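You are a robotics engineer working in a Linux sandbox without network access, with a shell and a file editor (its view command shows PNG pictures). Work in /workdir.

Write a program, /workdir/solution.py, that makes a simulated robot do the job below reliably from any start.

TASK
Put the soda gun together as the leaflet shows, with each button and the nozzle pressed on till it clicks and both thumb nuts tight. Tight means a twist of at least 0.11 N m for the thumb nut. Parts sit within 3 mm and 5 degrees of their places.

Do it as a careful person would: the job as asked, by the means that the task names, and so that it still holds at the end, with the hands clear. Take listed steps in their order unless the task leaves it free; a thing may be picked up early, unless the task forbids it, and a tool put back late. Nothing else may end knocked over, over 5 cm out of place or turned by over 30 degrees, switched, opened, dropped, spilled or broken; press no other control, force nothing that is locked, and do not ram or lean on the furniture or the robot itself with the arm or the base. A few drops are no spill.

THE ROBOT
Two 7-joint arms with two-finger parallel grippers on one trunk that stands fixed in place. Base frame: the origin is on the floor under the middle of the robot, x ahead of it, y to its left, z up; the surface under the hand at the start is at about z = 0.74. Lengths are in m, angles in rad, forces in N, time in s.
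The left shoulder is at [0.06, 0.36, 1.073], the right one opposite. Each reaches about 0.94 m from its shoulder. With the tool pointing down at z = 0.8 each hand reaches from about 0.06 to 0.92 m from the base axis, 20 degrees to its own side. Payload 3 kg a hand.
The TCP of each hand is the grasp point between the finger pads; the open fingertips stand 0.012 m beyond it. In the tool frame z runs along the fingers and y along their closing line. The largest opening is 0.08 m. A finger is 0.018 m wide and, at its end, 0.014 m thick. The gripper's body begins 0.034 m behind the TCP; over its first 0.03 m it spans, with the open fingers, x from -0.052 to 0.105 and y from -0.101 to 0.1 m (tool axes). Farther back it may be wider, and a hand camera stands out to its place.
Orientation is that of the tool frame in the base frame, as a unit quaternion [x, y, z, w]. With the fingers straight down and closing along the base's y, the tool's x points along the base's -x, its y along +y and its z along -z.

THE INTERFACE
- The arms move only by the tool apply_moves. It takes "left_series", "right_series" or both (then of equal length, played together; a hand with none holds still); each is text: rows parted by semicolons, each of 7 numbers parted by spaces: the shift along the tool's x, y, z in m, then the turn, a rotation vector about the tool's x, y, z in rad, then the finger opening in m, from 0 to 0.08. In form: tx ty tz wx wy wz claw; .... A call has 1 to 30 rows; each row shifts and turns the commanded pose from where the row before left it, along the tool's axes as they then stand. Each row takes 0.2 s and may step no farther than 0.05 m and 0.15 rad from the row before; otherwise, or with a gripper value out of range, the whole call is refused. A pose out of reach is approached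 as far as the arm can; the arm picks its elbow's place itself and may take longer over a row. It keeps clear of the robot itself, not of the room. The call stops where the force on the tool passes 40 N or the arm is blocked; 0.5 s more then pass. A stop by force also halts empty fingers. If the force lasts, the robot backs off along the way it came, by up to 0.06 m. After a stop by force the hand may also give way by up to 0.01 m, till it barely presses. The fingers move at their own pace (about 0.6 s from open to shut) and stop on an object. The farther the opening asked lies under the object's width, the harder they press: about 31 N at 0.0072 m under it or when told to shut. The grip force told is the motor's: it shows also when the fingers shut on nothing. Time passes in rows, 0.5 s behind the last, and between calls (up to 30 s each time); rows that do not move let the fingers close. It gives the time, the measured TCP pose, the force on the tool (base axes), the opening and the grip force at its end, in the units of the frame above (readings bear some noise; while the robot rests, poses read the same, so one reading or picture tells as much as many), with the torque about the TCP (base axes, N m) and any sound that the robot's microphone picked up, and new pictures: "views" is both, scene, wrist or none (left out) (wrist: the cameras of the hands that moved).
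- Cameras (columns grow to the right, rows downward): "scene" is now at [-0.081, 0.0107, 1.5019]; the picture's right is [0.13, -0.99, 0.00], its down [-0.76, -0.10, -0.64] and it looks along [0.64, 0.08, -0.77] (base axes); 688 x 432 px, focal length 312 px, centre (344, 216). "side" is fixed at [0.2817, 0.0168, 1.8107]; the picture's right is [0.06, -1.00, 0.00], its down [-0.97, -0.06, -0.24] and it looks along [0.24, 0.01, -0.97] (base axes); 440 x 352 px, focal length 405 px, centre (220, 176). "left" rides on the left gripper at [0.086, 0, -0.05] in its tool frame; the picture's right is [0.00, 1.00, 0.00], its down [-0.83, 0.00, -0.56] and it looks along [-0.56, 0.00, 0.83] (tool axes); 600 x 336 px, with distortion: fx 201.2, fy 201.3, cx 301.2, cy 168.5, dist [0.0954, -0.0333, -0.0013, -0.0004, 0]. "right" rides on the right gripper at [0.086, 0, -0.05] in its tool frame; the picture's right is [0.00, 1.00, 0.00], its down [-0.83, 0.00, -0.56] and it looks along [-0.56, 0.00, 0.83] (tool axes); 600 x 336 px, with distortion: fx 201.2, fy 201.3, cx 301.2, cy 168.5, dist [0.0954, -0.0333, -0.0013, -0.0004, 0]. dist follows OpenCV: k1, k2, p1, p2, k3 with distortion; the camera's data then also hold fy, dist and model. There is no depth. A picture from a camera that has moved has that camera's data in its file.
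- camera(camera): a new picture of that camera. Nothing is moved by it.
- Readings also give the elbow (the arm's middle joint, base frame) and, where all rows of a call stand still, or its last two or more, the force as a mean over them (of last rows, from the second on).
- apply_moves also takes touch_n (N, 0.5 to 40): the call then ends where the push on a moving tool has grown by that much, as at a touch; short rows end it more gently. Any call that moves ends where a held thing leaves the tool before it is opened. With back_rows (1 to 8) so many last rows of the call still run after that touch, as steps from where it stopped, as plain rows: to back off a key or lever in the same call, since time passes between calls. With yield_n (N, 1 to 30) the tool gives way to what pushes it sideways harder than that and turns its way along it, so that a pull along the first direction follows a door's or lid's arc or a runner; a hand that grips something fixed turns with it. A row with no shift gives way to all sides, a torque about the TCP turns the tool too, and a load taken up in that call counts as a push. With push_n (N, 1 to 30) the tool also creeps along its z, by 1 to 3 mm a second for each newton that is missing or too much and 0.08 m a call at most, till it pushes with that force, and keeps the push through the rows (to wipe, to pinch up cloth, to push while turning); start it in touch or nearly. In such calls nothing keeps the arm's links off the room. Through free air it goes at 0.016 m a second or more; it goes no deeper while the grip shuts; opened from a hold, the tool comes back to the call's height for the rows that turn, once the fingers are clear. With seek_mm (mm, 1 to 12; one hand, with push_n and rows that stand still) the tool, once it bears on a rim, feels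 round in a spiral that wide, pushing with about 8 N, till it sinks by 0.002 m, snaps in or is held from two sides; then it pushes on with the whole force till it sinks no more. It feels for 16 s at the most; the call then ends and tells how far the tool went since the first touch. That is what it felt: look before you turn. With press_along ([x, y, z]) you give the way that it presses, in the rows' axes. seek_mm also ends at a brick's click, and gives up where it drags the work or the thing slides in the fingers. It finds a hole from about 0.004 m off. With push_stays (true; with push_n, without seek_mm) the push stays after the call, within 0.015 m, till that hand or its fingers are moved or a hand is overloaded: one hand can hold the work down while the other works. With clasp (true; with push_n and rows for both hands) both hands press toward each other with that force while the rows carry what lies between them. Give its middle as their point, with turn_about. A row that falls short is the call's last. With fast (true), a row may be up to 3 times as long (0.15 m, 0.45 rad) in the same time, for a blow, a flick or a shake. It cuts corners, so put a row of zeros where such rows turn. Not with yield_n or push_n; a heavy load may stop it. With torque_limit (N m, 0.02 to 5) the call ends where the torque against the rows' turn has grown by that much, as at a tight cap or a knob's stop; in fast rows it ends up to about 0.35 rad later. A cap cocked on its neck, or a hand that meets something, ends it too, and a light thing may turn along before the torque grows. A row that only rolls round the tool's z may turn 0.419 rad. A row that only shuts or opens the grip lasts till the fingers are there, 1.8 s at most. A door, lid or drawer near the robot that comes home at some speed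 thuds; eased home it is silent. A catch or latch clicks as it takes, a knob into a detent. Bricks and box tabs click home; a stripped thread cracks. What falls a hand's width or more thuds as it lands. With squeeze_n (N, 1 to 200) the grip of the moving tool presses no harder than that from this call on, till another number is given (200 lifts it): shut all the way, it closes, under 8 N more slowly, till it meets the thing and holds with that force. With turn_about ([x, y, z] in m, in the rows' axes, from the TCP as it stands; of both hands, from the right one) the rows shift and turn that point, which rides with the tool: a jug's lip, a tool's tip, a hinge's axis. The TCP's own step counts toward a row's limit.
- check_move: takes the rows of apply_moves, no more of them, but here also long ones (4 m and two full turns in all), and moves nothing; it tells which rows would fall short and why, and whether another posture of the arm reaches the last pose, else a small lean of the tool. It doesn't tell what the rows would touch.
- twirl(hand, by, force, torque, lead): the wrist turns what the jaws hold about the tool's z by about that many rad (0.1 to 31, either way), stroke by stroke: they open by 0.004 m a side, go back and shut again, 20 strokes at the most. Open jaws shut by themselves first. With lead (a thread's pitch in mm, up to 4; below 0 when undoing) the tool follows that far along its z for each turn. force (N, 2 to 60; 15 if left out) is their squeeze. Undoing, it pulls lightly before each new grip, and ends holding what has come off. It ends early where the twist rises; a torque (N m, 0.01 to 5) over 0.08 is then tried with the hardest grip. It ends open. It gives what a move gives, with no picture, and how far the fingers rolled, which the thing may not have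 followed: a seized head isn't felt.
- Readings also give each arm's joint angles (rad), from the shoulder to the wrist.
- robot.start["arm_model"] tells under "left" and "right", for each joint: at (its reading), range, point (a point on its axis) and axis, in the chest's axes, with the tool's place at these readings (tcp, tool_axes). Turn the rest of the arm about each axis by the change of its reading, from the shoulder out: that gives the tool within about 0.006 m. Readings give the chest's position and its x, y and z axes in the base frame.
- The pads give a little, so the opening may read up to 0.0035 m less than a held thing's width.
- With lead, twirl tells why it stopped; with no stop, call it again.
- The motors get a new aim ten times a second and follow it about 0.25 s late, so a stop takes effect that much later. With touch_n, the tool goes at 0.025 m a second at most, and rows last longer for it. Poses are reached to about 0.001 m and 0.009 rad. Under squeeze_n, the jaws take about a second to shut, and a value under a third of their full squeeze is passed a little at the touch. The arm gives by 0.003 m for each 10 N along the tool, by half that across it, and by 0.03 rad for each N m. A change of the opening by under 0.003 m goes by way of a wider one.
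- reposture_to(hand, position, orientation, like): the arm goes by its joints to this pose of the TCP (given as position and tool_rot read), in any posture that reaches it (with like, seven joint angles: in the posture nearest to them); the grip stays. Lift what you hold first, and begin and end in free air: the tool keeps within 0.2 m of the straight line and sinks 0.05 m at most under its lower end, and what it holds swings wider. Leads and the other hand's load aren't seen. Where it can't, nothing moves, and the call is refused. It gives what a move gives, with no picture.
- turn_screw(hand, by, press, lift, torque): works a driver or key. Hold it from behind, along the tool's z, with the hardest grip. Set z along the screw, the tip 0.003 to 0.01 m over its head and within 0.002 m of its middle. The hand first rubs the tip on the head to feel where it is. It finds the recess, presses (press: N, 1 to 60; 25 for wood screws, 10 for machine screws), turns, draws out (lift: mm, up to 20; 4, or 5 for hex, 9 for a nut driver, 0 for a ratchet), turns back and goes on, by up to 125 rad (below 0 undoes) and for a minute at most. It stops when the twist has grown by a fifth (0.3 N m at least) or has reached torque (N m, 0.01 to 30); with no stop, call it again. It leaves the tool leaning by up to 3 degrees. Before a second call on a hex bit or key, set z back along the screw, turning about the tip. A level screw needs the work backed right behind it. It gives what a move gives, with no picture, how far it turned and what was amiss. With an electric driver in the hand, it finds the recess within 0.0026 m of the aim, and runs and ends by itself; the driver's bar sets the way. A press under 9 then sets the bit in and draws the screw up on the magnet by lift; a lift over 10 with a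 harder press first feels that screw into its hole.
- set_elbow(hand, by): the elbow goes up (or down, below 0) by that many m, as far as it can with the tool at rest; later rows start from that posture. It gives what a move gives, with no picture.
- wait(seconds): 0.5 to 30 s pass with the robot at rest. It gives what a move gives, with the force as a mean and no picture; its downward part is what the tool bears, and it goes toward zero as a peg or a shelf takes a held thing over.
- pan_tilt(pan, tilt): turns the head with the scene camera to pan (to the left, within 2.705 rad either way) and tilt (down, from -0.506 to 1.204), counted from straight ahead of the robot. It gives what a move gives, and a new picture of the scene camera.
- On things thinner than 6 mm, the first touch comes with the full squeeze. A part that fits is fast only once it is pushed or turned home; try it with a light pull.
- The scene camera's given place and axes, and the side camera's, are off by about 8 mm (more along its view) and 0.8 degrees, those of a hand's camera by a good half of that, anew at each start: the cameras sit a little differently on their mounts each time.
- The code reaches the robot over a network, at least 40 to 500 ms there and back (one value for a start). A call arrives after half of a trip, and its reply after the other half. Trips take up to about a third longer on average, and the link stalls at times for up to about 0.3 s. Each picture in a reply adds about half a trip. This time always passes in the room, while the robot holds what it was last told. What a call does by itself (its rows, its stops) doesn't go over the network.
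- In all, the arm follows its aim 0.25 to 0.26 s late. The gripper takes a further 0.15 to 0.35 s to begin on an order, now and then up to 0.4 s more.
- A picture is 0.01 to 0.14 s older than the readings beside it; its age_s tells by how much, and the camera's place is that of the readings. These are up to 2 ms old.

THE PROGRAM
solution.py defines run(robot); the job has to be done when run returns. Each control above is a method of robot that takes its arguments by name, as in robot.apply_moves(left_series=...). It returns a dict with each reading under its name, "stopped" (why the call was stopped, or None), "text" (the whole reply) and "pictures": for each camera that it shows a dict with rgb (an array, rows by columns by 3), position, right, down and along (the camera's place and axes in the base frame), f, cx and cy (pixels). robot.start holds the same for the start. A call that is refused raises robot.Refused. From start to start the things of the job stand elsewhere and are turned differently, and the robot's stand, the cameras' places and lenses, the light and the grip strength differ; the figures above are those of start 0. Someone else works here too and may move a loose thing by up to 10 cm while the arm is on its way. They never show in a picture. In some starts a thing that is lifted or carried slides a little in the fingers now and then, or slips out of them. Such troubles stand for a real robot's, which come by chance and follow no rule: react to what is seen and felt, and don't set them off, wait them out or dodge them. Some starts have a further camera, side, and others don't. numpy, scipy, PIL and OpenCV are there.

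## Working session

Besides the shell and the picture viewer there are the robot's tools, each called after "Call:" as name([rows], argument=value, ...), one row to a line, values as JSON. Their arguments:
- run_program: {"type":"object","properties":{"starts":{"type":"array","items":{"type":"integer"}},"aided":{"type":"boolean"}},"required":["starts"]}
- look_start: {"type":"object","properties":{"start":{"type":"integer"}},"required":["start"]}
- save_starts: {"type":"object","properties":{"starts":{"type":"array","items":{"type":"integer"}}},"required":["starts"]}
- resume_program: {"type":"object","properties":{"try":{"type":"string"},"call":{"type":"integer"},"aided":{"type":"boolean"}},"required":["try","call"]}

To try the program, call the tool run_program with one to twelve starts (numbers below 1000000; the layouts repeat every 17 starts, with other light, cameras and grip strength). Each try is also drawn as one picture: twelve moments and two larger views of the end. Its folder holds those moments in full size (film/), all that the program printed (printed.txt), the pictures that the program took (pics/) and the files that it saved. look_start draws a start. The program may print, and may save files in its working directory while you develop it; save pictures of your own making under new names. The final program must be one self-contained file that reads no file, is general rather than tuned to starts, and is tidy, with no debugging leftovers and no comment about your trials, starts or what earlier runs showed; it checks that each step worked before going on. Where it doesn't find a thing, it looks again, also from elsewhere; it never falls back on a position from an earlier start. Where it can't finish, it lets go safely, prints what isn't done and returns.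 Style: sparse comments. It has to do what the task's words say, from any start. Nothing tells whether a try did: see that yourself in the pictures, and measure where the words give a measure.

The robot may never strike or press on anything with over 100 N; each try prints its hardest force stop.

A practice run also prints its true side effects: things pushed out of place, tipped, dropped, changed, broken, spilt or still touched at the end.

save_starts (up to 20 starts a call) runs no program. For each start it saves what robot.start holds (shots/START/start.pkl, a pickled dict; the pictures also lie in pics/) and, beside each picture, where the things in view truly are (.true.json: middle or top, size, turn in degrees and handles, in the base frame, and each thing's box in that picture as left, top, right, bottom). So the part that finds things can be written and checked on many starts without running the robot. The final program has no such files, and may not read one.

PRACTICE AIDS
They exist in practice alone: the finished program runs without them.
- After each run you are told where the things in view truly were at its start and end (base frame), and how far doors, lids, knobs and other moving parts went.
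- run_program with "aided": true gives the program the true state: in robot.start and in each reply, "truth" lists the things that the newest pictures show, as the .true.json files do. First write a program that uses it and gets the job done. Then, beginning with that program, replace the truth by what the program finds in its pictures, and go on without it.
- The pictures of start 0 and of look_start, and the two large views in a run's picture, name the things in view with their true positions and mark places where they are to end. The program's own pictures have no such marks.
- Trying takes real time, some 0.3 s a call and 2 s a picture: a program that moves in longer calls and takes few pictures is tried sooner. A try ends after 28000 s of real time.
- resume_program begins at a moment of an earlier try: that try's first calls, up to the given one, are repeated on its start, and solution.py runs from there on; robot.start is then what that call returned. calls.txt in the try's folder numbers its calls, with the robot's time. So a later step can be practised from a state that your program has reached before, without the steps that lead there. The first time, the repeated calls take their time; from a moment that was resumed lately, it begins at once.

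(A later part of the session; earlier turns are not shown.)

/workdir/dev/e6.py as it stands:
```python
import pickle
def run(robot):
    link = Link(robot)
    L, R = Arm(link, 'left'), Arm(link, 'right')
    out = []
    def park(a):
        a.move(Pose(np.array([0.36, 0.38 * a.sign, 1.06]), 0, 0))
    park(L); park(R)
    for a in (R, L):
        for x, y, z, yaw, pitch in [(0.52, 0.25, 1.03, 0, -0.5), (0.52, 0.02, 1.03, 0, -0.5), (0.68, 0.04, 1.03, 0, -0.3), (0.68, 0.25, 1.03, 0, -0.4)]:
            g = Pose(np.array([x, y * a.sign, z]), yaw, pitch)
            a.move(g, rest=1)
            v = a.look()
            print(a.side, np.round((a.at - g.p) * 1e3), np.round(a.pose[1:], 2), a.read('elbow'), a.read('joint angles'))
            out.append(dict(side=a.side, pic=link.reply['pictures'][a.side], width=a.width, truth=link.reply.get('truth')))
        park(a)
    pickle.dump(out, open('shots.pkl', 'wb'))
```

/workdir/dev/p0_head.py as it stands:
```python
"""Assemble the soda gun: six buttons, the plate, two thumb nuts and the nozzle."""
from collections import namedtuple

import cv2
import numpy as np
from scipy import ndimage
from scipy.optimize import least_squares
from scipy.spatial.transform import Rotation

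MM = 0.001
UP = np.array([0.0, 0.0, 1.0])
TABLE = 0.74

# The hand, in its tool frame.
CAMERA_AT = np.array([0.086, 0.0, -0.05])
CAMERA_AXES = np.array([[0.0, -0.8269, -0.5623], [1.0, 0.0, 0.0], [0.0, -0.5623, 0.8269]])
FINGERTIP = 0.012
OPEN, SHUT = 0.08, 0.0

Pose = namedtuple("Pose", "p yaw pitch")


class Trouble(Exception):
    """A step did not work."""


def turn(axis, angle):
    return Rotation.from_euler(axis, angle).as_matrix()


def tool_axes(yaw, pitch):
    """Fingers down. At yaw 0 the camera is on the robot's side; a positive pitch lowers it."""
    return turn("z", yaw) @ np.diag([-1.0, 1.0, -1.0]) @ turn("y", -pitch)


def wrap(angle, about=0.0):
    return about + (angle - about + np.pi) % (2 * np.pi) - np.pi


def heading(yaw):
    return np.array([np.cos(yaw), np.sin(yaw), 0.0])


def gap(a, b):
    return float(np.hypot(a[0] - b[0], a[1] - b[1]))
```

View /workdir/v/a.png

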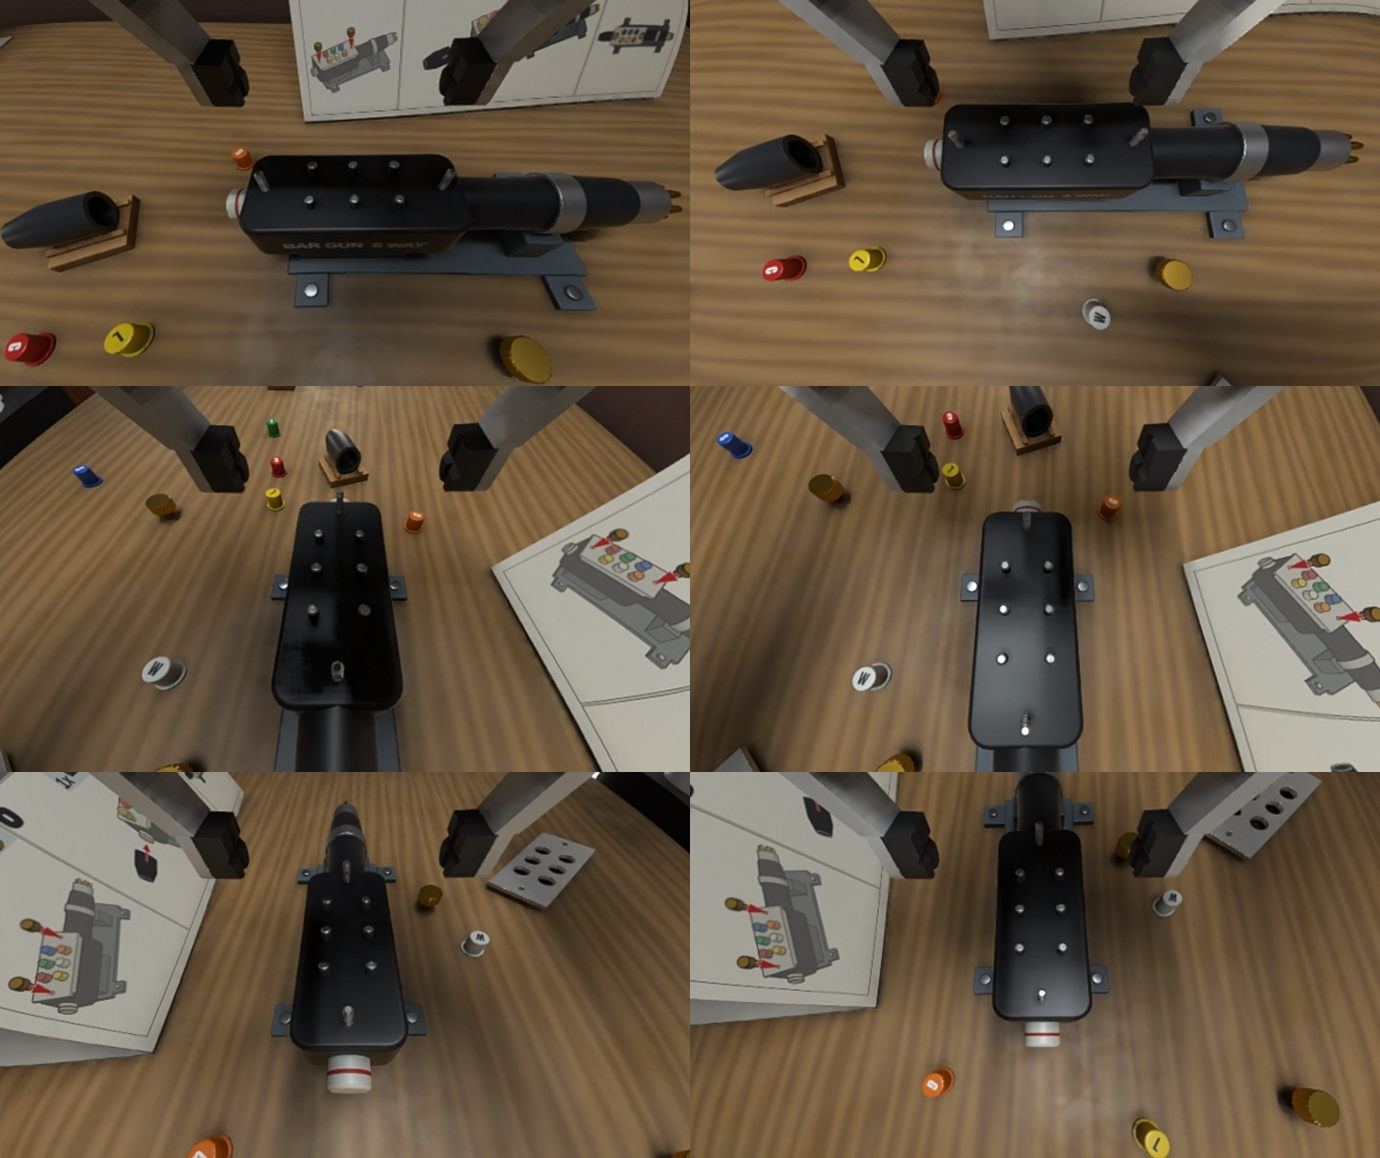

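View /workdir/v/b.png

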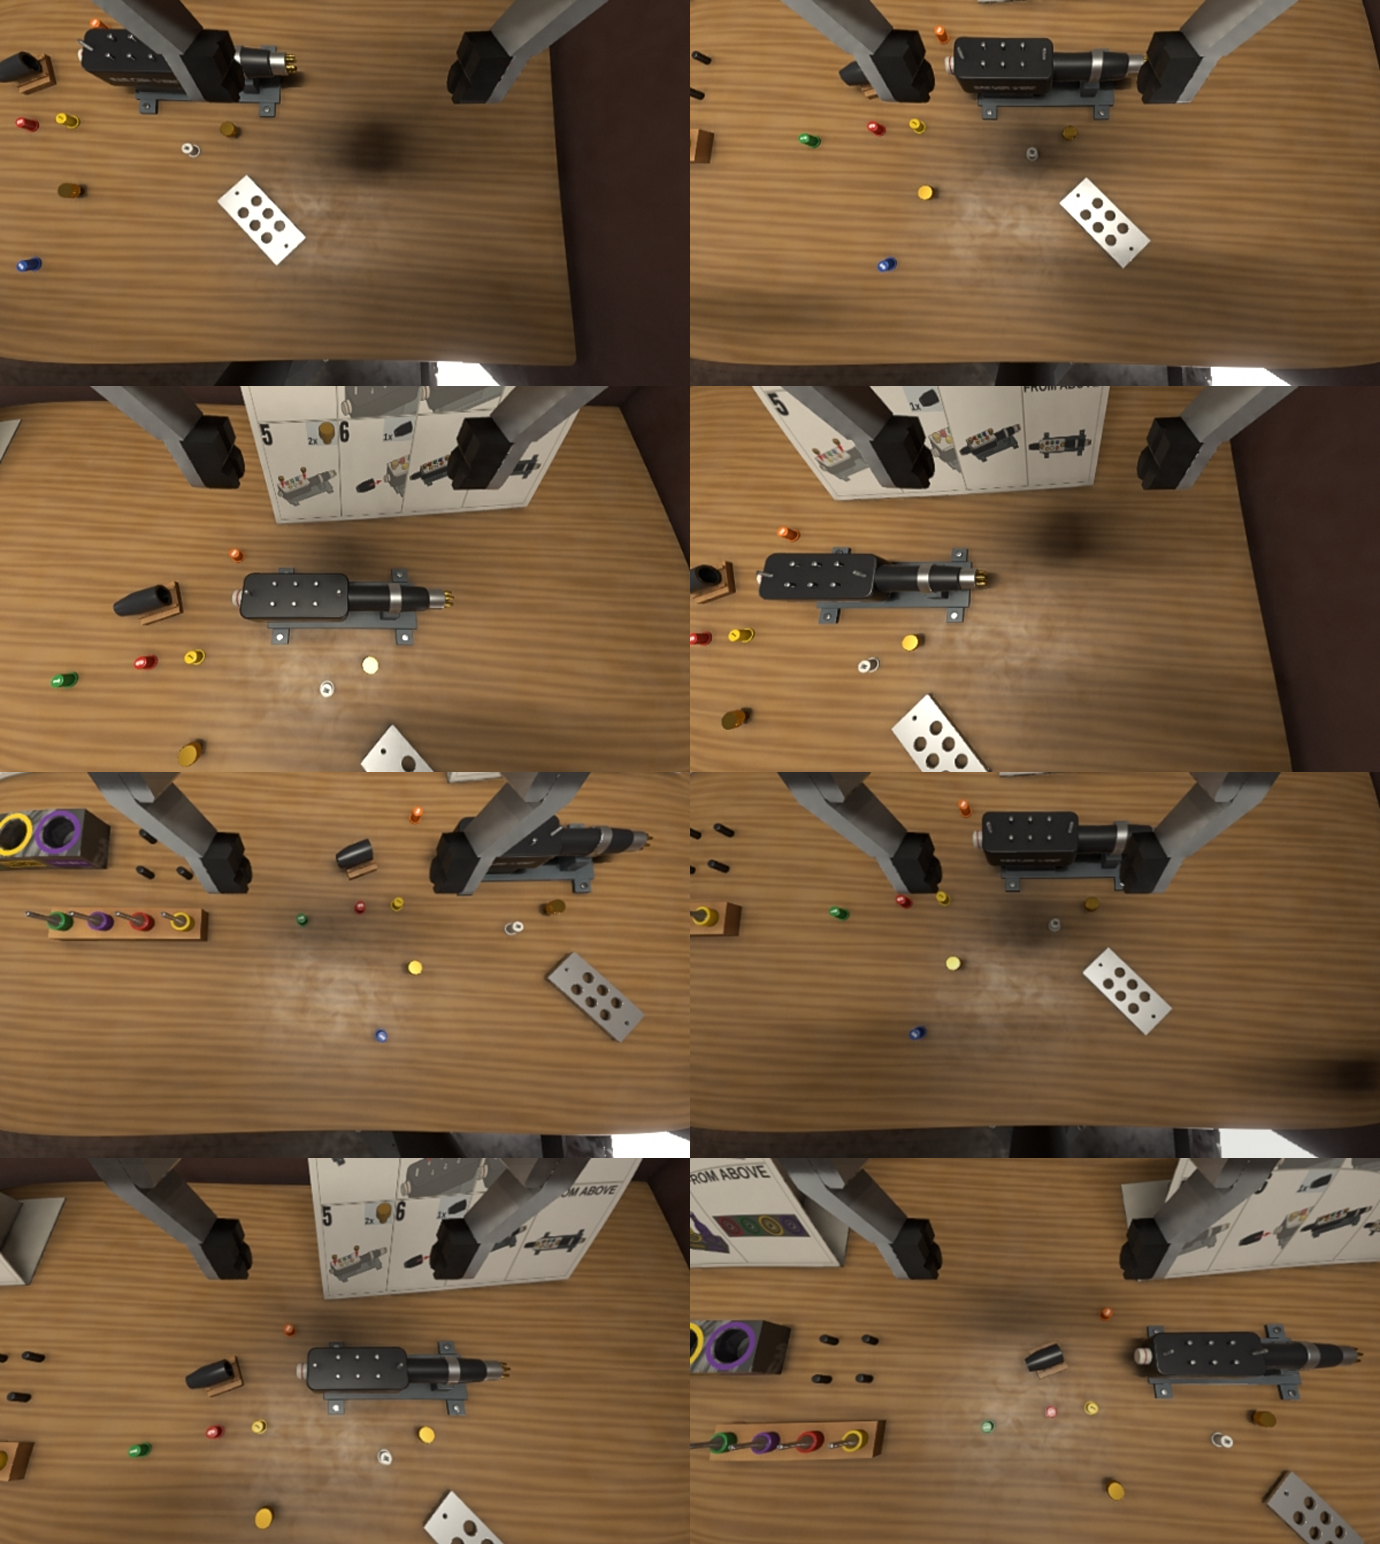

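Call:
run_program(starts=[18,19,20,21,22,23,24,25], aided=true)

```text
start 18: the program ran to its end; ended at 36 s after 20 calls; force stops 0; side effects: none; picture: runs/008_start18/film.png
truly, at the start (base frame, m): button plate middle [0.523, -0.072, 0.744], turned -104.0 degrees; red button middle [0.812, 0.089, 0.748], turned -119.0 degrees; green button middle [0.773, -0.012, 0.748], turned 149.0 degrees; blue button middle [0.743, 0.054, 0.748], turned -155.0 degrees; yellow button middle [0.642, -0.214, 0.748], turned 104.0 degrees; white button middle [0.627, 0.223, 0.748], turned -12.0 degrees; orange button middle [0.834, 0.174, 0.748], turned -106.0 degrees; thumb nut middle [0.699, -0.001, 0.75], turned 116.0 degrees; thumb nut middle [0.629, -0.16, 0.75], turned 161.0 degrees; nozzle middle [0.715, 0.156, 0.765], turned -168.0 degrees; nozzle rest middle [0.718, 0.148, 0.747], turned -70.0 degrees; yellow dasher middle [0.623, 0.343, 0.776], turned 90.0 degrees; dust cap middle [0.708, 0.355, 0.75], turned 90.0 degrees; dust cap middle [0.768, 0.355, 0.75], turned 90.0 degrees; red dasher middle [0.623, 0.401, 0.776], turned 90.0 degrees
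truly, at the end (base frame, m): button plate middle [0.523, -0.072, 0.744], turned -104.0 degrees; red button middle [0.812, 0.089, 0.748], turned -119.0 degrees; green button middle [0.773, -0.012, 0.748], turned 149.0 degrees; blue button middle [0.743, 0.054, 0.748], turned -155.0 degrees; yellow button middle [0.642, -0.214, 0.748], turned 104.0 degrees; white button middle [0.627, 0.223, 0.748], turned -12.0 degrees; orange button middle [0.834, 0.174, 0.748], turned -106.0 degrees; thumb nut middle [0.699, -0.001, 0.75], turned 116.0 degrees; thumb nut middle [0.629, -0.16, 0.75], turned 161.0 degrees; nozzle middle [0.715, 0.156, 0.765], turned -168.0 degrees; red dasher middle [0.623, 0.401, 0.776], turned 90.0 degrees; yellow dasher middle [0.623, 0.343, 0.776], turned 90.0 degrees; purple dasher middle [0.623, 0.459, 0.776], turned 90.0 degrees; drying block middle [0.623, 0.43, 0.75], turned -90.0 degrees; green dasher middle [0.623, 0.517, 0.776], turned 90.0 degrees
right [-1. -0.  1.] [-0.  -0.5] [ 0.1782 -0.3415  1.3751] [0.091 0.117 0.108 1.988 0.087 1.529 0.178]
right [ 1. -0. -0.] [-0.  -0.5] [ 0.2356 -0.2797  1.3361] [0.319 0.389 0.267 1.637 0.171 1.553 0.553]
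right [-0. -2. -1.] [ 0.01 -0.3 ] [ 0.3192 -0.2562  1.2471] [0.326 0.752 0.19  1.038 0.007 1.63  0.476]
right [-2.  3. -2.] [ 0.   -0.39] [ 0.2947 -0.3317  1.2992] [0.077 0.552 0.115 1.358 0.014 1.623 0.183]
left [-1. -1. -1.] [ 0.  -0.5] [0.1755 0.3396 1.3782] [0.168 0.113 0.03  1.993 0.094 1.524 0.169]
left [ 1.  1. -1.] [ 0.  -0.5] [0.2326 0.2751 1.3359] [0.379 0.375 0.194 1.644 0.19  1.555 0.532]
left [-1. -4. -1.] [ 0.  -0.3] [0.3123 0.2522 1.2482] [0.37  0.752 0.127 1.03  0.045 1.634 0.471]
left [1. 1. 1.] [-0.01 -0.4 ] [0.2961 0.3268 1.299 ] [0.115 0.557 0.052 1.333 0.037 1.642 0.154]

start 19: the program ran to its end; ended at 39 s after 20 calls; force stops 0; side effects: none; picture: runs/008_start19/film.png
truly, at the start (base frame, m): button plate middle [0.696, -0.253, 0.744], turned -37.0 degrees; red button middle [0.491, 0.177, 0.748], turned 142.0 degrees; green button middle [0.77, 0.117, 0.748], turned 55.0 degrees; blue button middle [0.555, 0.14, 0.748], turned -62.0 degrees; yellow button middle [0.583, 0.256, 0.748], turned 28.0 degrees; white button middle [0.586, 0.363, 0.748], turned -154.0 degrees; orange button middle [0.528, -0.002, 0.748], turned -70.0 degrees; thumb nut middle [0.614, 0.035, 0.75], turned -108.0 degrees; thumb nut middle [0.691, 0.159, 0.75], turned -23.0 degrees; nozzle middle [0.723, 0.255, 0.765], turned -177.0 degrees; nozzle rest middle [0.724, 0.246, 0.747], turned -79.0 degrees; yellow dasher middle [0.623, 0.493, 0.776], turned 90.0 degrees; red dasher middle [0.623, 0.551, 0.776], turned 90.0 degrees; dust cap middle [0.708, 0.505, 0.75], turned 90.0 degrees
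truly, at the end (base frame, m): button plate middle [0.696, -0.253, 0.744], turned -37.0 degrees; red button middle [0.491, 0.177, 0.748], turned 142.0 degrees; green button middle [0.77, 0.117, 0.748], turned 55.0 degrees; blue button middle [0.555, 0.14, 0.748], turned -62.0 degrees; yellow button middle [0.583, 0.256, 0.748], turned 28.0 degrees; white button middle [0.586, 0.363, 0.748], turned -154.0 degrees; orange button middle [0.528, -0.002, 0.748], turned -70.0 degrees; thumb nut middle [0.614, 0.035, 0.75], turned -108.0 degrees; thumb nut middle [0.691, 0.159, 0.75], turned -23.0 degrees; nozzle middle [0.723, 0.255, 0.765], turned -177.0 degrees; yellow dasher middle [0.623, 0.493, 0.776], turned 90.0 degrees; red dasher middle [0.623, 0.551, 0.776], turned 90.0 degrees
right [-0. -2.  2.] [-0.  -0.5] [ 0.1714 -0.3383  1.3771] [0.19  0.117 0.003 1.986 0.093 1.531 0.169]
right [-1.  2.  1.] [-0.  -0.5] [ 0.2316 -0.2724  1.3371] [0.403 0.377 0.175 1.637 0.201 1.557 0.534]
right [ 1. -0. -1.] [ 0.  -0.3] [ 0.316  -0.2482  1.2497] [0.375 0.749 0.106 1.037 0.058 1.627 0.456]
right [ 1. -1. -2.] [-0.  -0.4] [ 0.2993 -0.3252  1.2976] [0.131 0.565 0.031 1.33  0.051 1.646 0.157]
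left [0. 3. 1.] [ 0.  -0.5] [0.1762 0.3378 1.3755] [0.169 0.115 0.023 1.988 0.091 1.529 0.168]
left [ 1. -0. -1.] [-0.01 -0.5 ] [0.2321 0.274  1.3377] [0.384 0.379 0.192 1.641 0.194 1.553 0.525]
left [-1. -2.  0.] [ 0.  -0.3] [0.3134 0.2532 1.2463] [0.37  0.752 0.122 1.026 0.045 1.639 0.473]
left [ 2.  2. -1.] [-0.   -0.41] [0.2965 0.3269 1.2951] [0.117 0.571 0.047 1.316 0.037 1.656 0.154]

start 20: the program ran to its end; ended at 41 s after 20 calls; force stops 0; side effects: none; picture: runs/008_start20/film.png
truly, at the start (base frame, m): button plate middle [0.577, -0.021, 0.744], turned -23.0 degrees; red button middle [0.848, 0.22, 0.748], turned 34.0 degrees; green button middle [0.576, 0.141, 0.748], turned -97.0 degrees; blue button middle [0.692, 0.071, 0.748], turned 176.0 degrees; yellow button middle [0.669, 0.286, 0.748], turned -98.0 degrees; white button middle [0.853, 0.344, 0.748], turned -116.0 degrees; orange button middle [0.733, 0.154, 0.748], turned -53.0 degrees; thumb nut middle [0.683, 0.154, 0.75], turned -160.0 degrees; thumb nut middle [0.614, -0.304, 0.75], turned 64.0 degrees; nozzle middle [0.761, 0.242, 0.765], turned -164.0 degrees; nozzle rest middle [0.765, 0.234, 0.747], turned -67.0 degrees; yellow dasher middle [0.673, 0.493, 0.776], turned 90.0 degrees
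truly, at the end (base frame, m): button plate middle [0.577, -0.021, 0.744], turned -23.0 degrees; red button middle [0.848, 0.22, 0.748], turned 34.0 degrees; green button middle [0.576, 0.141, 0.748], turned -97.0 degrees; blue button middle [0.692, 0.071, 0.748], turned 176.0 degrees; yellow button middle [0.669, 0.286, 0.748], turned -98.0 degrees; white button middle [0.853, 0.344, 0.748], turned -116.0 degrees; orange button middle [0.733, 0.154, 0.748], turned -53.0 degrees; thumb nut middle [0.683, 0.154, 0.75], turned -160.0 degrees; thumb nut middle [0.614, -0.304, 0.75], turned 64.0 degrees; nozzle middle [0.761, 0.242, 0.765], turned -164.0 degrees; yellow dasher middle [0.673, 0.493, 0.776], turned 90.0 degrees
right [1. 2. 0.] [-0.  -0.5] [ 0.1748 -0.3403  1.3773] [0.159 0.126 0.04  1.977 0.087 1.531 0.176]
right [-2. -0.  1.] [-0.  -0.5] [ 0.2332 -0.275   1.3396] [0.372 0.374 0.204 1.649 0.192 1.553 0.534]
right [ 2. -0. -1.] [ 0.  -0.3] [ 0.3162 -0.2539  1.248 ] [0.356 0.757 0.134 1.026 0.044 1.634 0.461]
right [-1. -1. -2.] [-0.01 -0.4 ] [ 0.2939 -0.3269  1.2993] [0.112 0.552 0.056 1.353 0.033 1.63  0.169]
left [-3. -1.  1.] [ 0.  -0.5] [0.1758 0.3372 1.3791] [0.187 0.11  0.01  1.993 0.093 1.525 0.175]
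left [ 0. -0.  1.] [-0.01 -0.51] [0.2334 0.2707 1.339 ] [0.394 0.384 0.178 1.628 0.199 1.569 0.524]
left [-1.  2. -0.] [ 0.  -0.3] [0.3087 0.2517 1.2495] [0.372 0.738 0.11  1.049 0.058 1.623 0.463]
left [ 1. -2.  0.] [-0.  -0.4] [0.2981 0.3266 1.2936] [0.133 0.571 0.037 1.312 0.042 1.656 0.161]

start 21: the program ran to its end; ended at 36 s after 20 calls; force stops 0; side effects: none; picture: runs/008_start21/film.png
truly, at the start (base frame, m): button plate middle [0.515, -0.12, 0.744], turned -29.0 degrees; red button middle [0.761, 0.051, 0.748], turned -114.0 degrees; green button middle [0.599, 0.057, 0.748], turned -120.0 degrees; blue button middle [0.561, 0.115, 0.748], turned -44.0 degrees; yellow button middle [0.756, 0.288, 0.748], turned 141.0 degrees; white button middle [0.505, 0.126, 0.748], turned 86.0 degrees; orange button middle [0.625, -0.025, 0.748], turned 1.0 degrees; thumb nut middle [0.625, -0.15, 0.75], turned -94.0 degrees; thumb nut middle [0.66, -0.111, 0.75], turned -1.0 degrees; nozzle middle [0.776, 0.211, 0.765], turned 176.0 degrees; yellow dasher middle [0.623, 0.393, 0.776], turned 90.0 degrees; red dasher middle [0.623, 0.451, 0.776], turned 90.0 degrees; nozzle rest middle [0.776, 0.202, 0.747], turned -86.0 degrees; dust cap middle [0.708, 0.405, 0.75], turned 90.0 degrees; drying block middle [0.623, 0.48, 0.75], turned -90.0 degrees; dust cap middle [0.768, 0.405, 0.75], turned 90.0 degrees
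truly, at the end (base frame, m): button plate middle [0.515, -0.12, 0.744], turned -29.0 degrees; red button middle [0.761, 0.051, 0.748], turned -114.0 degrees; green button middle [0.599, 0.057, 0.748], turned -120.0 degrees; blue button middle [0.561, 0.115, 0.748], turned -44.0 degrees; yellow button middle [0.756, 0.288, 0.748], turned 141.0 degrees; white button middle [0.505, 0.126, 0.748], turned 86.0 degrees; orange button middle [0.625, -0.025, 0.748], turned 1.0 degrees; thumb nut middle [0.625, -0.15, 0.75], turned -94.0 degrees; thumb nut middle [0.66, -0.111, 0.75], turned -1.0 degrees; nozzle middle [0.776, 0.211, 0.765], turned 176.0 degrees; yellow dasher middle [0.623, 0.393, 0.776], turned 90.0 degrees; red dasher middle [0.623, 0.451, 0.776], turned 90.0 degrees; purple dasher middle [0.623, 0.509, 0.776], turned 90.0 degrees; drying block middle [0.623, 0.48, 0.75], turned -90.0 degrees; green dasher middle [0.623, 0.567, 0.776], turned 90.0 degrees
right [-1. -2.  5.] [-0.   -0.51] [ 0.1786 -0.3405  1.3754] [0.098 0.12  0.098 1.974 0.08  1.546 0.178]
right [ 1. -1. -1.] [ 0.  -0.5] [ 0.2364 -0.2786  1.3348] [0.325 0.387 0.258 1.641 0.171 1.546 0.541]
right [-0.  1.  1.] [ 0.   -0.29] [ 0.3167 -0.2546  1.2489] [0.332 0.75  0.183 1.035 0.01  1.625 0.482]
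right [1. 1. 1.] [-0.  -0.4] [ 0.2998 -0.3317  1.295 ] [0.08  0.567 0.105 1.325 0.01  1.646 0.18 ]
left [-1. -2. -1.] [ 0.  -0.5] [0.178  0.3386 1.3775] [0.122 0.12  0.079 1.986 0.087 1.525 0.18 ]
left [1. 3. 1.] [-0.  -0.5] [0.2349 0.2772 1.3389] [0.34  0.377 0.237 1.644 0.18  1.553 0.532]
left [ 1. -1.  1.] [ 0.  -0.3] [0.3142 0.2538 1.2484] [0.342 0.754 0.164 1.026 0.023 1.632 0.475]
left [-0.  0.  2.] [-0.  -0.4] [0.2946 0.3338 1.296 ] [0.089 0.56  0.089 1.328 0.023 1.649 0.166]

start 22: the program ran to its end; ended at 34 s after 20 calls; force stops 0; side effects: none; picture: runs/008_start22/film.png
truly, at the start (base frame, m): button plate middle [0.44, -0.093, 0.744], turned 71.0 degrees; red button middle [0.566, 0.122, 0.748], turned -32.0 degrees; green button middle [0.509, 0.256, 0.748], turned -45.0 degrees; blue button middle [0.615, 0.167, 0.748], turned 178.0 degrees; yellow button middle [0.635, 0.272, 0.748], turned -157.0 degrees; white button middle [0.752, 0.137, 0.748], turned 8.0 degrees; orange button middle [0.598, -0.019, 0.748], turned -114.0 degrees; thumb nut middle [0.815, 0.185, 0.75], turned 139.0 degrees; thumb nut middle [0.724, -0.21, 0.75], turned 109.0 degrees; nozzle middle [0.768, 0.3, 0.765], turned 168.0 degrees; nozzle rest middle [0.767, 0.291, 0.747], turned -94.0 degrees; yellow dasher middle [0.573, 0.493, 0.776], turned 90.0 degrees; dust cap middle [0.658, 0.505, 0.75], turned 90.0 degrees; red dasher middle [0.573, 0.551, 0.776], turned 90.0 degrees; dust cap middle [0.718, 0.505, 0.75], turned 90.0 degrees
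truly, at the end (base frame, m): button plate middle [0.44, -0.093, 0.744], turned 71.0 degrees; red button middle [0.566, 0.122, 0.748], turned -32.0 degrees; green button middle [0.509, 0.256, 0.748], turned -45.0 degrees; blue button middle [0.615, 0.167, 0.748], turned 178.0 degrees; yellow button middle [0.635, 0.272, 0.748], turned -157.0 degrees; white button middle [0.752, 0.137, 0.748], turned 8.0 degrees; orange button middle [0.598, -0.019, 0.748], turned -114.0 degrees; thumb nut middle [0.815, 0.185, 0.75], turned 139.0 degrees; thumb nut middle [0.724, -0.21, 0.75], turned 109.0 degrees; nozzle middle [0.768, 0.3, 0.765], turned 168.0 degrees; yellow dasher middle [0.573, 0.493, 0.776], turned 90.0 degrees; red dasher middle [0.573, 0.551, 0.776], turned 90.0 degrees; drying block middle [0.573, 0.58, 0.75], turned -90.0 degrees; purple dasher middle [0.573, 0.609, 0.776], turned 90.0 degrees; dust cap middle [0.658, 0.505, 0.75], turned 90.0 degrees
right [ 2.  2. -1.] [-0.  -0.5] [ 0.1826 -0.3379  1.3748] [0.183 0.127 0.016 1.976 0.089 1.531 0.175]
right [ 0.  2. -2.] [-0.  -0.5] [ 0.2336 -0.2751  1.3368] [0.393 0.384 0.182 1.641 0.199 1.552 0.531]
right [-1. -2.  4.] [ 0.  -0.3] [ 0.3108 -0.2531  1.2549] [0.368 0.731 0.113 1.051 0.052 1.628 0.457]
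right [-1.  0. -1.] [ 0.  -0.4] [ 0.295  -0.3285  1.2925] [0.126 0.559 0.038 1.34  0.044 1.639 0.154]
left [-2. -0.  0.] [ 0.  -0.5] [0.1752 0.3361 1.3814] [0.143 0.115 0.054 1.99  0.089 1.531 0.176]
left [-1. -2.  1.] [ 0.  -0.5] [0.2332 0.2768 1.3335] [0.363 0.38  0.218 1.637 0.187 1.557 0.543]
left [ 0.  4. -2.] [-0.  -0.3] [0.3127 0.2568 1.251 ] [0.347 0.742 0.145 1.051 0.037 1.62  0.461]
left [ 2. -0.  1.] [-0.  -0.4] [0.2964 0.3304 1.2952] [0.103 0.564 0.07  1.321 0.031 1.646 0.164]

start 23: the program ran to its end; ended at 35 s after 20 calls; force stops 0; side effects: none; picture: runs/008_start23/film.png
truly, at the start (base frame, m): button plate middle [0.453, -0.31, 0.744], turned -70.0 degrees; red button middle [0.357, 0.183, 0.748], turned -78.0 degrees; green button middle [0.708, 0.17, 0.748], turned -11.0 degrees; blue button middle [0.448, 0.105, 0.748], turned -133.0 degrees; yellow button middle [0.534, 0.097, 0.748], turned -24.0 degrees; white button middle [0.503, 0.197, 0.748], turned 42.0 degrees; orange button middle [0.721, 0.005, 0.748], turned -81.0 degrees; thumb nut middle [0.42, -0.186, 0.75], turned -70.0 degrees; thumb nut middle [0.349, 0.006, 0.75], turned -18.0 degrees; nozzle middle [0.639, 0.111, 0.765], turned 141.0 degrees; nozzle rest middle [0.635, 0.103, 0.747], turned -121.0 degrees; yellow dasher middle [0.523, 0.443, 0.776], turned 90.0 degrees; leaflet middle [0.88, -0.01, 0.873], turned -91.0 degrees; dust cap middle [0.608, 0.455, 0.75], turned 90.0 degrees; dust cap middle [0.668, 0.455, 0.75], turned 90.0 degrees
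truly, at the end (base frame, m): button plate middle [0.453, -0.31, 0.744], turned -70.0 degrees; red button middle [0.357, 0.183, 0.748], turned -78.0 degrees; green button middle [0.708, 0.17, 0.748], turned -11.0 degrees; blue button middle [0.448, 0.105, 0.748], turned -133.0 degrees; yellow button middle [0.534, 0.097, 0.748], turned -24.0 degrees; white button middle [0.503, 0.197, 0.748], turned 42.0 degrees; orange button middle [0.721, 0.005, 0.748], turned -81.0 degrees; thumb nut middle [0.42, -0.186, 0.75], turned -70.0 degrees; thumb nut middle [0.349, 0.006, 0.75], turned -18.0 degrees; nozzle middle [0.639, 0.111, 0.765], turned 141.0 degrees; yellow dasher middle [0.523, 0.443, 0.776], turned 90.0 degrees; red dasher middle [0.523, 0.501, 0.776], turned 90.0 degrees; purple dasher middle [0.523, 0.559, 0.776], turned 90.0 degrees; drying block middle [0.523, 0.53, 0.75], turned -90.0 degrees; dust cap middle [0.608, 0.455, 0.75], turned 90.0 degrees; green dasher middle [0.523, 0.617, 0.776], turned 90.0 degrees
right [ 2.  0. -2.] [-0.  -0.5] [ 0.1815 -0.3395  1.3744] [0.157 0.131 0.042 1.977 0.086 1.527 0.178]
right [-0.  2. -1.] [-0.  -0.5] [ 0.2351 -0.2751  1.3383] [0.374 0.382 0.206 1.641 0.192 1.548 0.539]
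right [ 0. -2.  1.] [ 0.   -0.31] [ 0.3152 -0.2522  1.2481] [0.36  0.761 0.134 1.012 0.04  1.649 0.468]
right [ 1. -2. -1.] [ 0.  -0.4] [ 0.2976 -0.3313  1.2974] [0.108 0.564 0.059 1.33  0.033 1.644 0.159]
left [ 2. -0. -1.] [ 0.  -0.5] [0.1762 0.3364 1.3749] [0.187 0.122 0.009 1.981 0.091 1.529 0.173]
left [-1. -1. -0.] [ 0.  -0.5] [0.2295 0.2736 1.3374] [0.396 0.374 0.178 1.648 0.204 1.552 0.529]
left [-1. -4.  2.] [-0.  -0.3] [0.3117 0.2492 1.2459] [0.379 0.756 0.112 1.012 0.054 1.648 0.464]
left [1. 1. 2.] [ 0.  -0.4] [0.2959 0.3274 1.2985] [0.127 0.557 0.035 1.333 0.047 1.644 0.155]

start 24: the program ran to its end; ended at 37 s after 20 calls; force stops 0; side effects: none; picture: runs/008_start24/film.png
truly, at the start (base frame, m): button plate middle [0.595, -0.397, 0.744], turned -1.0 degrees; red button middle [0.604, -0.233, 0.748], turned -172.0 degrees; green button middle [0.714, 0.044, 0.748], turned -16.0 degrees; blue button middle [0.603, -0.017, 0.748], turned -21.0 degrees; yellow button middle [0.727, 0.003, 0.748], turned -170.0 degrees; white button middle [0.794, -0.041, 0.748], turned 1.0 degrees; orange button middle [0.612, 0.043, 0.748], turned 52.0 degrees; thumb nut middle [0.585, -0.141, 0.75], turned -106.0 degrees; thumb nut middle [0.559, -0.263, 0.75], turned 58.0 degrees; nozzle middle [0.637, 0.157, 0.765], turned -149.0 degrees; nozzle rest middle [0.642, 0.15, 0.747], turned -51.0 degrees; yellow dasher middle [0.573, 0.343, 0.776], turned 90.0 degrees; dust cap middle [0.658, 0.355, 0.75], turned 90.0 degrees; red dasher middle [0.573, 0.401, 0.776], turned 90.0 degrees; dust cap middle [0.718, 0.355, 0.75], turned 90.0 degrees; dust cap middle [0.658, 0.415, 0.75], turned 90.0 degrees
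truly, at the end (base frame, m): button plate middle [0.595, -0.397, 0.744], turned -1.0 degrees; red button middle [0.604, -0.233, 0.748], turned -172.0 degrees; green button middle [0.714, 0.044, 0.748], turned -16.0 degrees; blue button middle [0.603, -0.017, 0.748], turned -21.0 degrees; yellow button middle [0.727, 0.003, 0.748], turned -170.0 degrees; white button middle [0.794, -0.041, 0.748], turned 1.0 degrees; orange button middle [0.612, 0.043, 0.748], turned 52.0 degrees; thumb nut middle [0.585, -0.141, 0.75], turned -106.0 degrees; thumb nut middle [0.559, -0.263, 0.75], turned 58.0 degrees; nozzle middle [0.637, 0.157, 0.765], turned -149.0 degrees; red dasher middle [0.573, 0.401, 0.776], turned 90.0 degrees; yellow dasher middle [0.573, 0.343, 0.776], turned 90.0 degrees; purple dasher middle [0.573, 0.459, 0.776], turned 90.0 degrees; drying block middle [0.573, 0.43, 0.75], turned -90.0 degrees; green dasher middle [0.573, 0.517, 0.776], turned 90.0 degrees; dust cap middle [0.658, 0.355, 0.75], turned 90.0 degrees
right [1. 2. 4.] [-0.   -0.51] [ 0.1806 -0.3414  1.3772] [0.038 0.127 0.162 1.969 0.077 1.546 0.185]
right [-1. -0. -0.] [-0.  -0.5] [ 0.2349 -0.2826  1.336 ] [0.276 0.384 0.316 1.651 0.157 1.543 0.557]
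right [ 0.  1. -3.] [ 0.  -0.3] [ 0.3174 -0.2612  1.2441] [ 0.302  0.764  0.23   1.026 -0.017  1.634  0.492]
right [ 2. -3.  0.] [ 0.  -0.4] [ 0.2983 -0.3354  1.2948] [ 0.038  0.569  0.152  1.328 -0.012  1.642  0.182]
left [1. 3. 2.] [-0.  -0.5] [0.176  0.3367 1.3793] [ 0.202  0.122 -0.014  1.974  0.091  1.538  0.162]
left [1. 3. 0.] [-0.  -0.5] [0.2304 0.2716 1.3348] [0.408 0.377 0.155 1.637 0.202 1.562 0.52 ]
left [-4. -1. -2.] [ 0.  -0.3] [0.3094 0.2504 1.2519] [0.384 0.731 0.094 1.063 0.07  1.62  0.461]
left [ 1. -2. -1.] [-0.  -0.4] [0.297  0.3237 1.2955] [0.145 0.567 0.019 1.321 0.052 1.646 0.154]

start 25: the program ran to its end; ended at 40 s after 20 calls; force stops 0; side effects: none; picture: runs/008_start25/film.png
truly, at the start (base frame, m): button plate middle [0.561, -0.222, 0.744], turned 126.0 degrees; red button middle [0.678, 0.044, 0.748], turned 122.0 degrees; green button middle [0.459, 0.004, 0.748], turned -177.0 degrees; blue button middle [0.418, 0.092, 0.748], turned 64.0 degrees; yellow button middle [0.411, 0.006, 0.748], turned -11.0 degrees; white button middle [0.551, -0.006, 0.748], turned 54.0 degrees; orange button middle [0.532, 0.202, 0.748], turned 87.0 degrees; thumb nut middle [0.646, 0.003, 0.75], turned 99.0 degrees; thumb nut middle [0.539, -0.094, 0.75], turned 24.0 degrees; nozzle middle [0.611, 0.149, 0.765], turned -163.0 degrees; nozzle rest middle [0.615, 0.141, 0.747], turned -66.0 degrees; yellow dasher middle [0.573, 0.393, 0.776], turned 90.0 degrees; dust cap middle [0.658, 0.405, 0.75], turned 90.0 degrees; red dasher middle [0.573, 0.451, 0.776], turned 90.0 degrees; dust cap middle [0.718, 0.405, 0.75], turned 90.0 degrees; drying block middle [0.573, 0.48, 0.75], turned -90.0 degrees
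truly, at the end (base frame, m): button plate middle [0.561, -0.222, 0.744], turned 126.0 degrees; red button middle [0.678, 0.044, 0.748], turned 122.0 degrees; green button middle [0.459, 0.004, 0.748], turned -177.0 degrees; blue button middle [0.418, 0.092, 0.748], turned 64.0 degrees; yellow button middle [0.411, 0.006, 0.748], turned -11.0 degrees; white button middle [0.551, -0.006, 0.748], turned 54.0 degrees; orange button middle [0.532, 0.202, 0.748], turned 87.0 degrees; thumb nut middle [0.646, 0.003, 0.75], turned 99.0 degrees; thumb nut middle [0.539, -0.094, 0.75], turned 24.0 degrees; nozzle middle [0.611, 0.149, 0.765], turned -163.0 degrees; yellow dasher middle [0.573, 0.393, 0.776], turned 90.0 degrees; red dasher middle [0.573, 0.451, 0.776], turned 90.0 degrees; purple dasher middle [0.573, 0.509, 0.776], turned 90.0 degrees; drying block middle [0.573, 0.48, 0.75], turned -90.0 degrees; green dasher middle [0.573, 0.567, 0.776], turned 90.0 degrees; dust cap middle [0.658, 0.405, 0.75], turned 90.0 degrees
right [ 3. -1.  1.] [-0.  -0.5] [ 0.182  -0.344   1.3794] [0.058 0.126 0.141 1.979 0.075 1.531 0.183]
right [-2. -2.  1.] [ 0.  -0.5] [ 0.2325 -0.2819  1.3371] [0.29  0.377 0.3   1.655 0.166 1.546 0.546]
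right [2. 1. 0.] [-0.  -0.3] [ 0.3158 -0.2554  1.2427] [ 0.316  0.764  0.215  1.018 -0.012  1.639  0.494]
right [-1.  1.  1.] [-0.  -0.4] [ 0.2957 -0.3339  1.2981] [ 0.056  0.557  0.14   1.344 -0.002  1.639  0.192]
left [2. 1. 3.] [ 0.  -0.5] [0.1753 0.3388 1.3777] [ 0.253  0.117 -0.063  1.979  0.101  1.534  0.162]
left [-0. -0. -1.] [-0.  -0.5] [0.2261 0.269  1.3364] [0.45  0.377 0.113 1.637 0.22  1.564 0.513]
left [-0. -0.  1.] [-0.  -0.3] [0.3099 0.2466 1.2519] [0.408 0.74  0.054 1.04  0.089 1.632 0.449]
left [0. 0. 0.] [-0.  -0.4] [0.2931 0.3172 1.2984] [ 0.202  0.557 -0.066  1.337  0.094  1.644  0.127]
```

```bash
cd /workdir && sed -i '/print(a.side/d' dev/e6.py && cat dev/p0_head.py dev/p1_view.py dev/p4_arm.py dev/e6.py > solution.py
```

```text
(no output)
```

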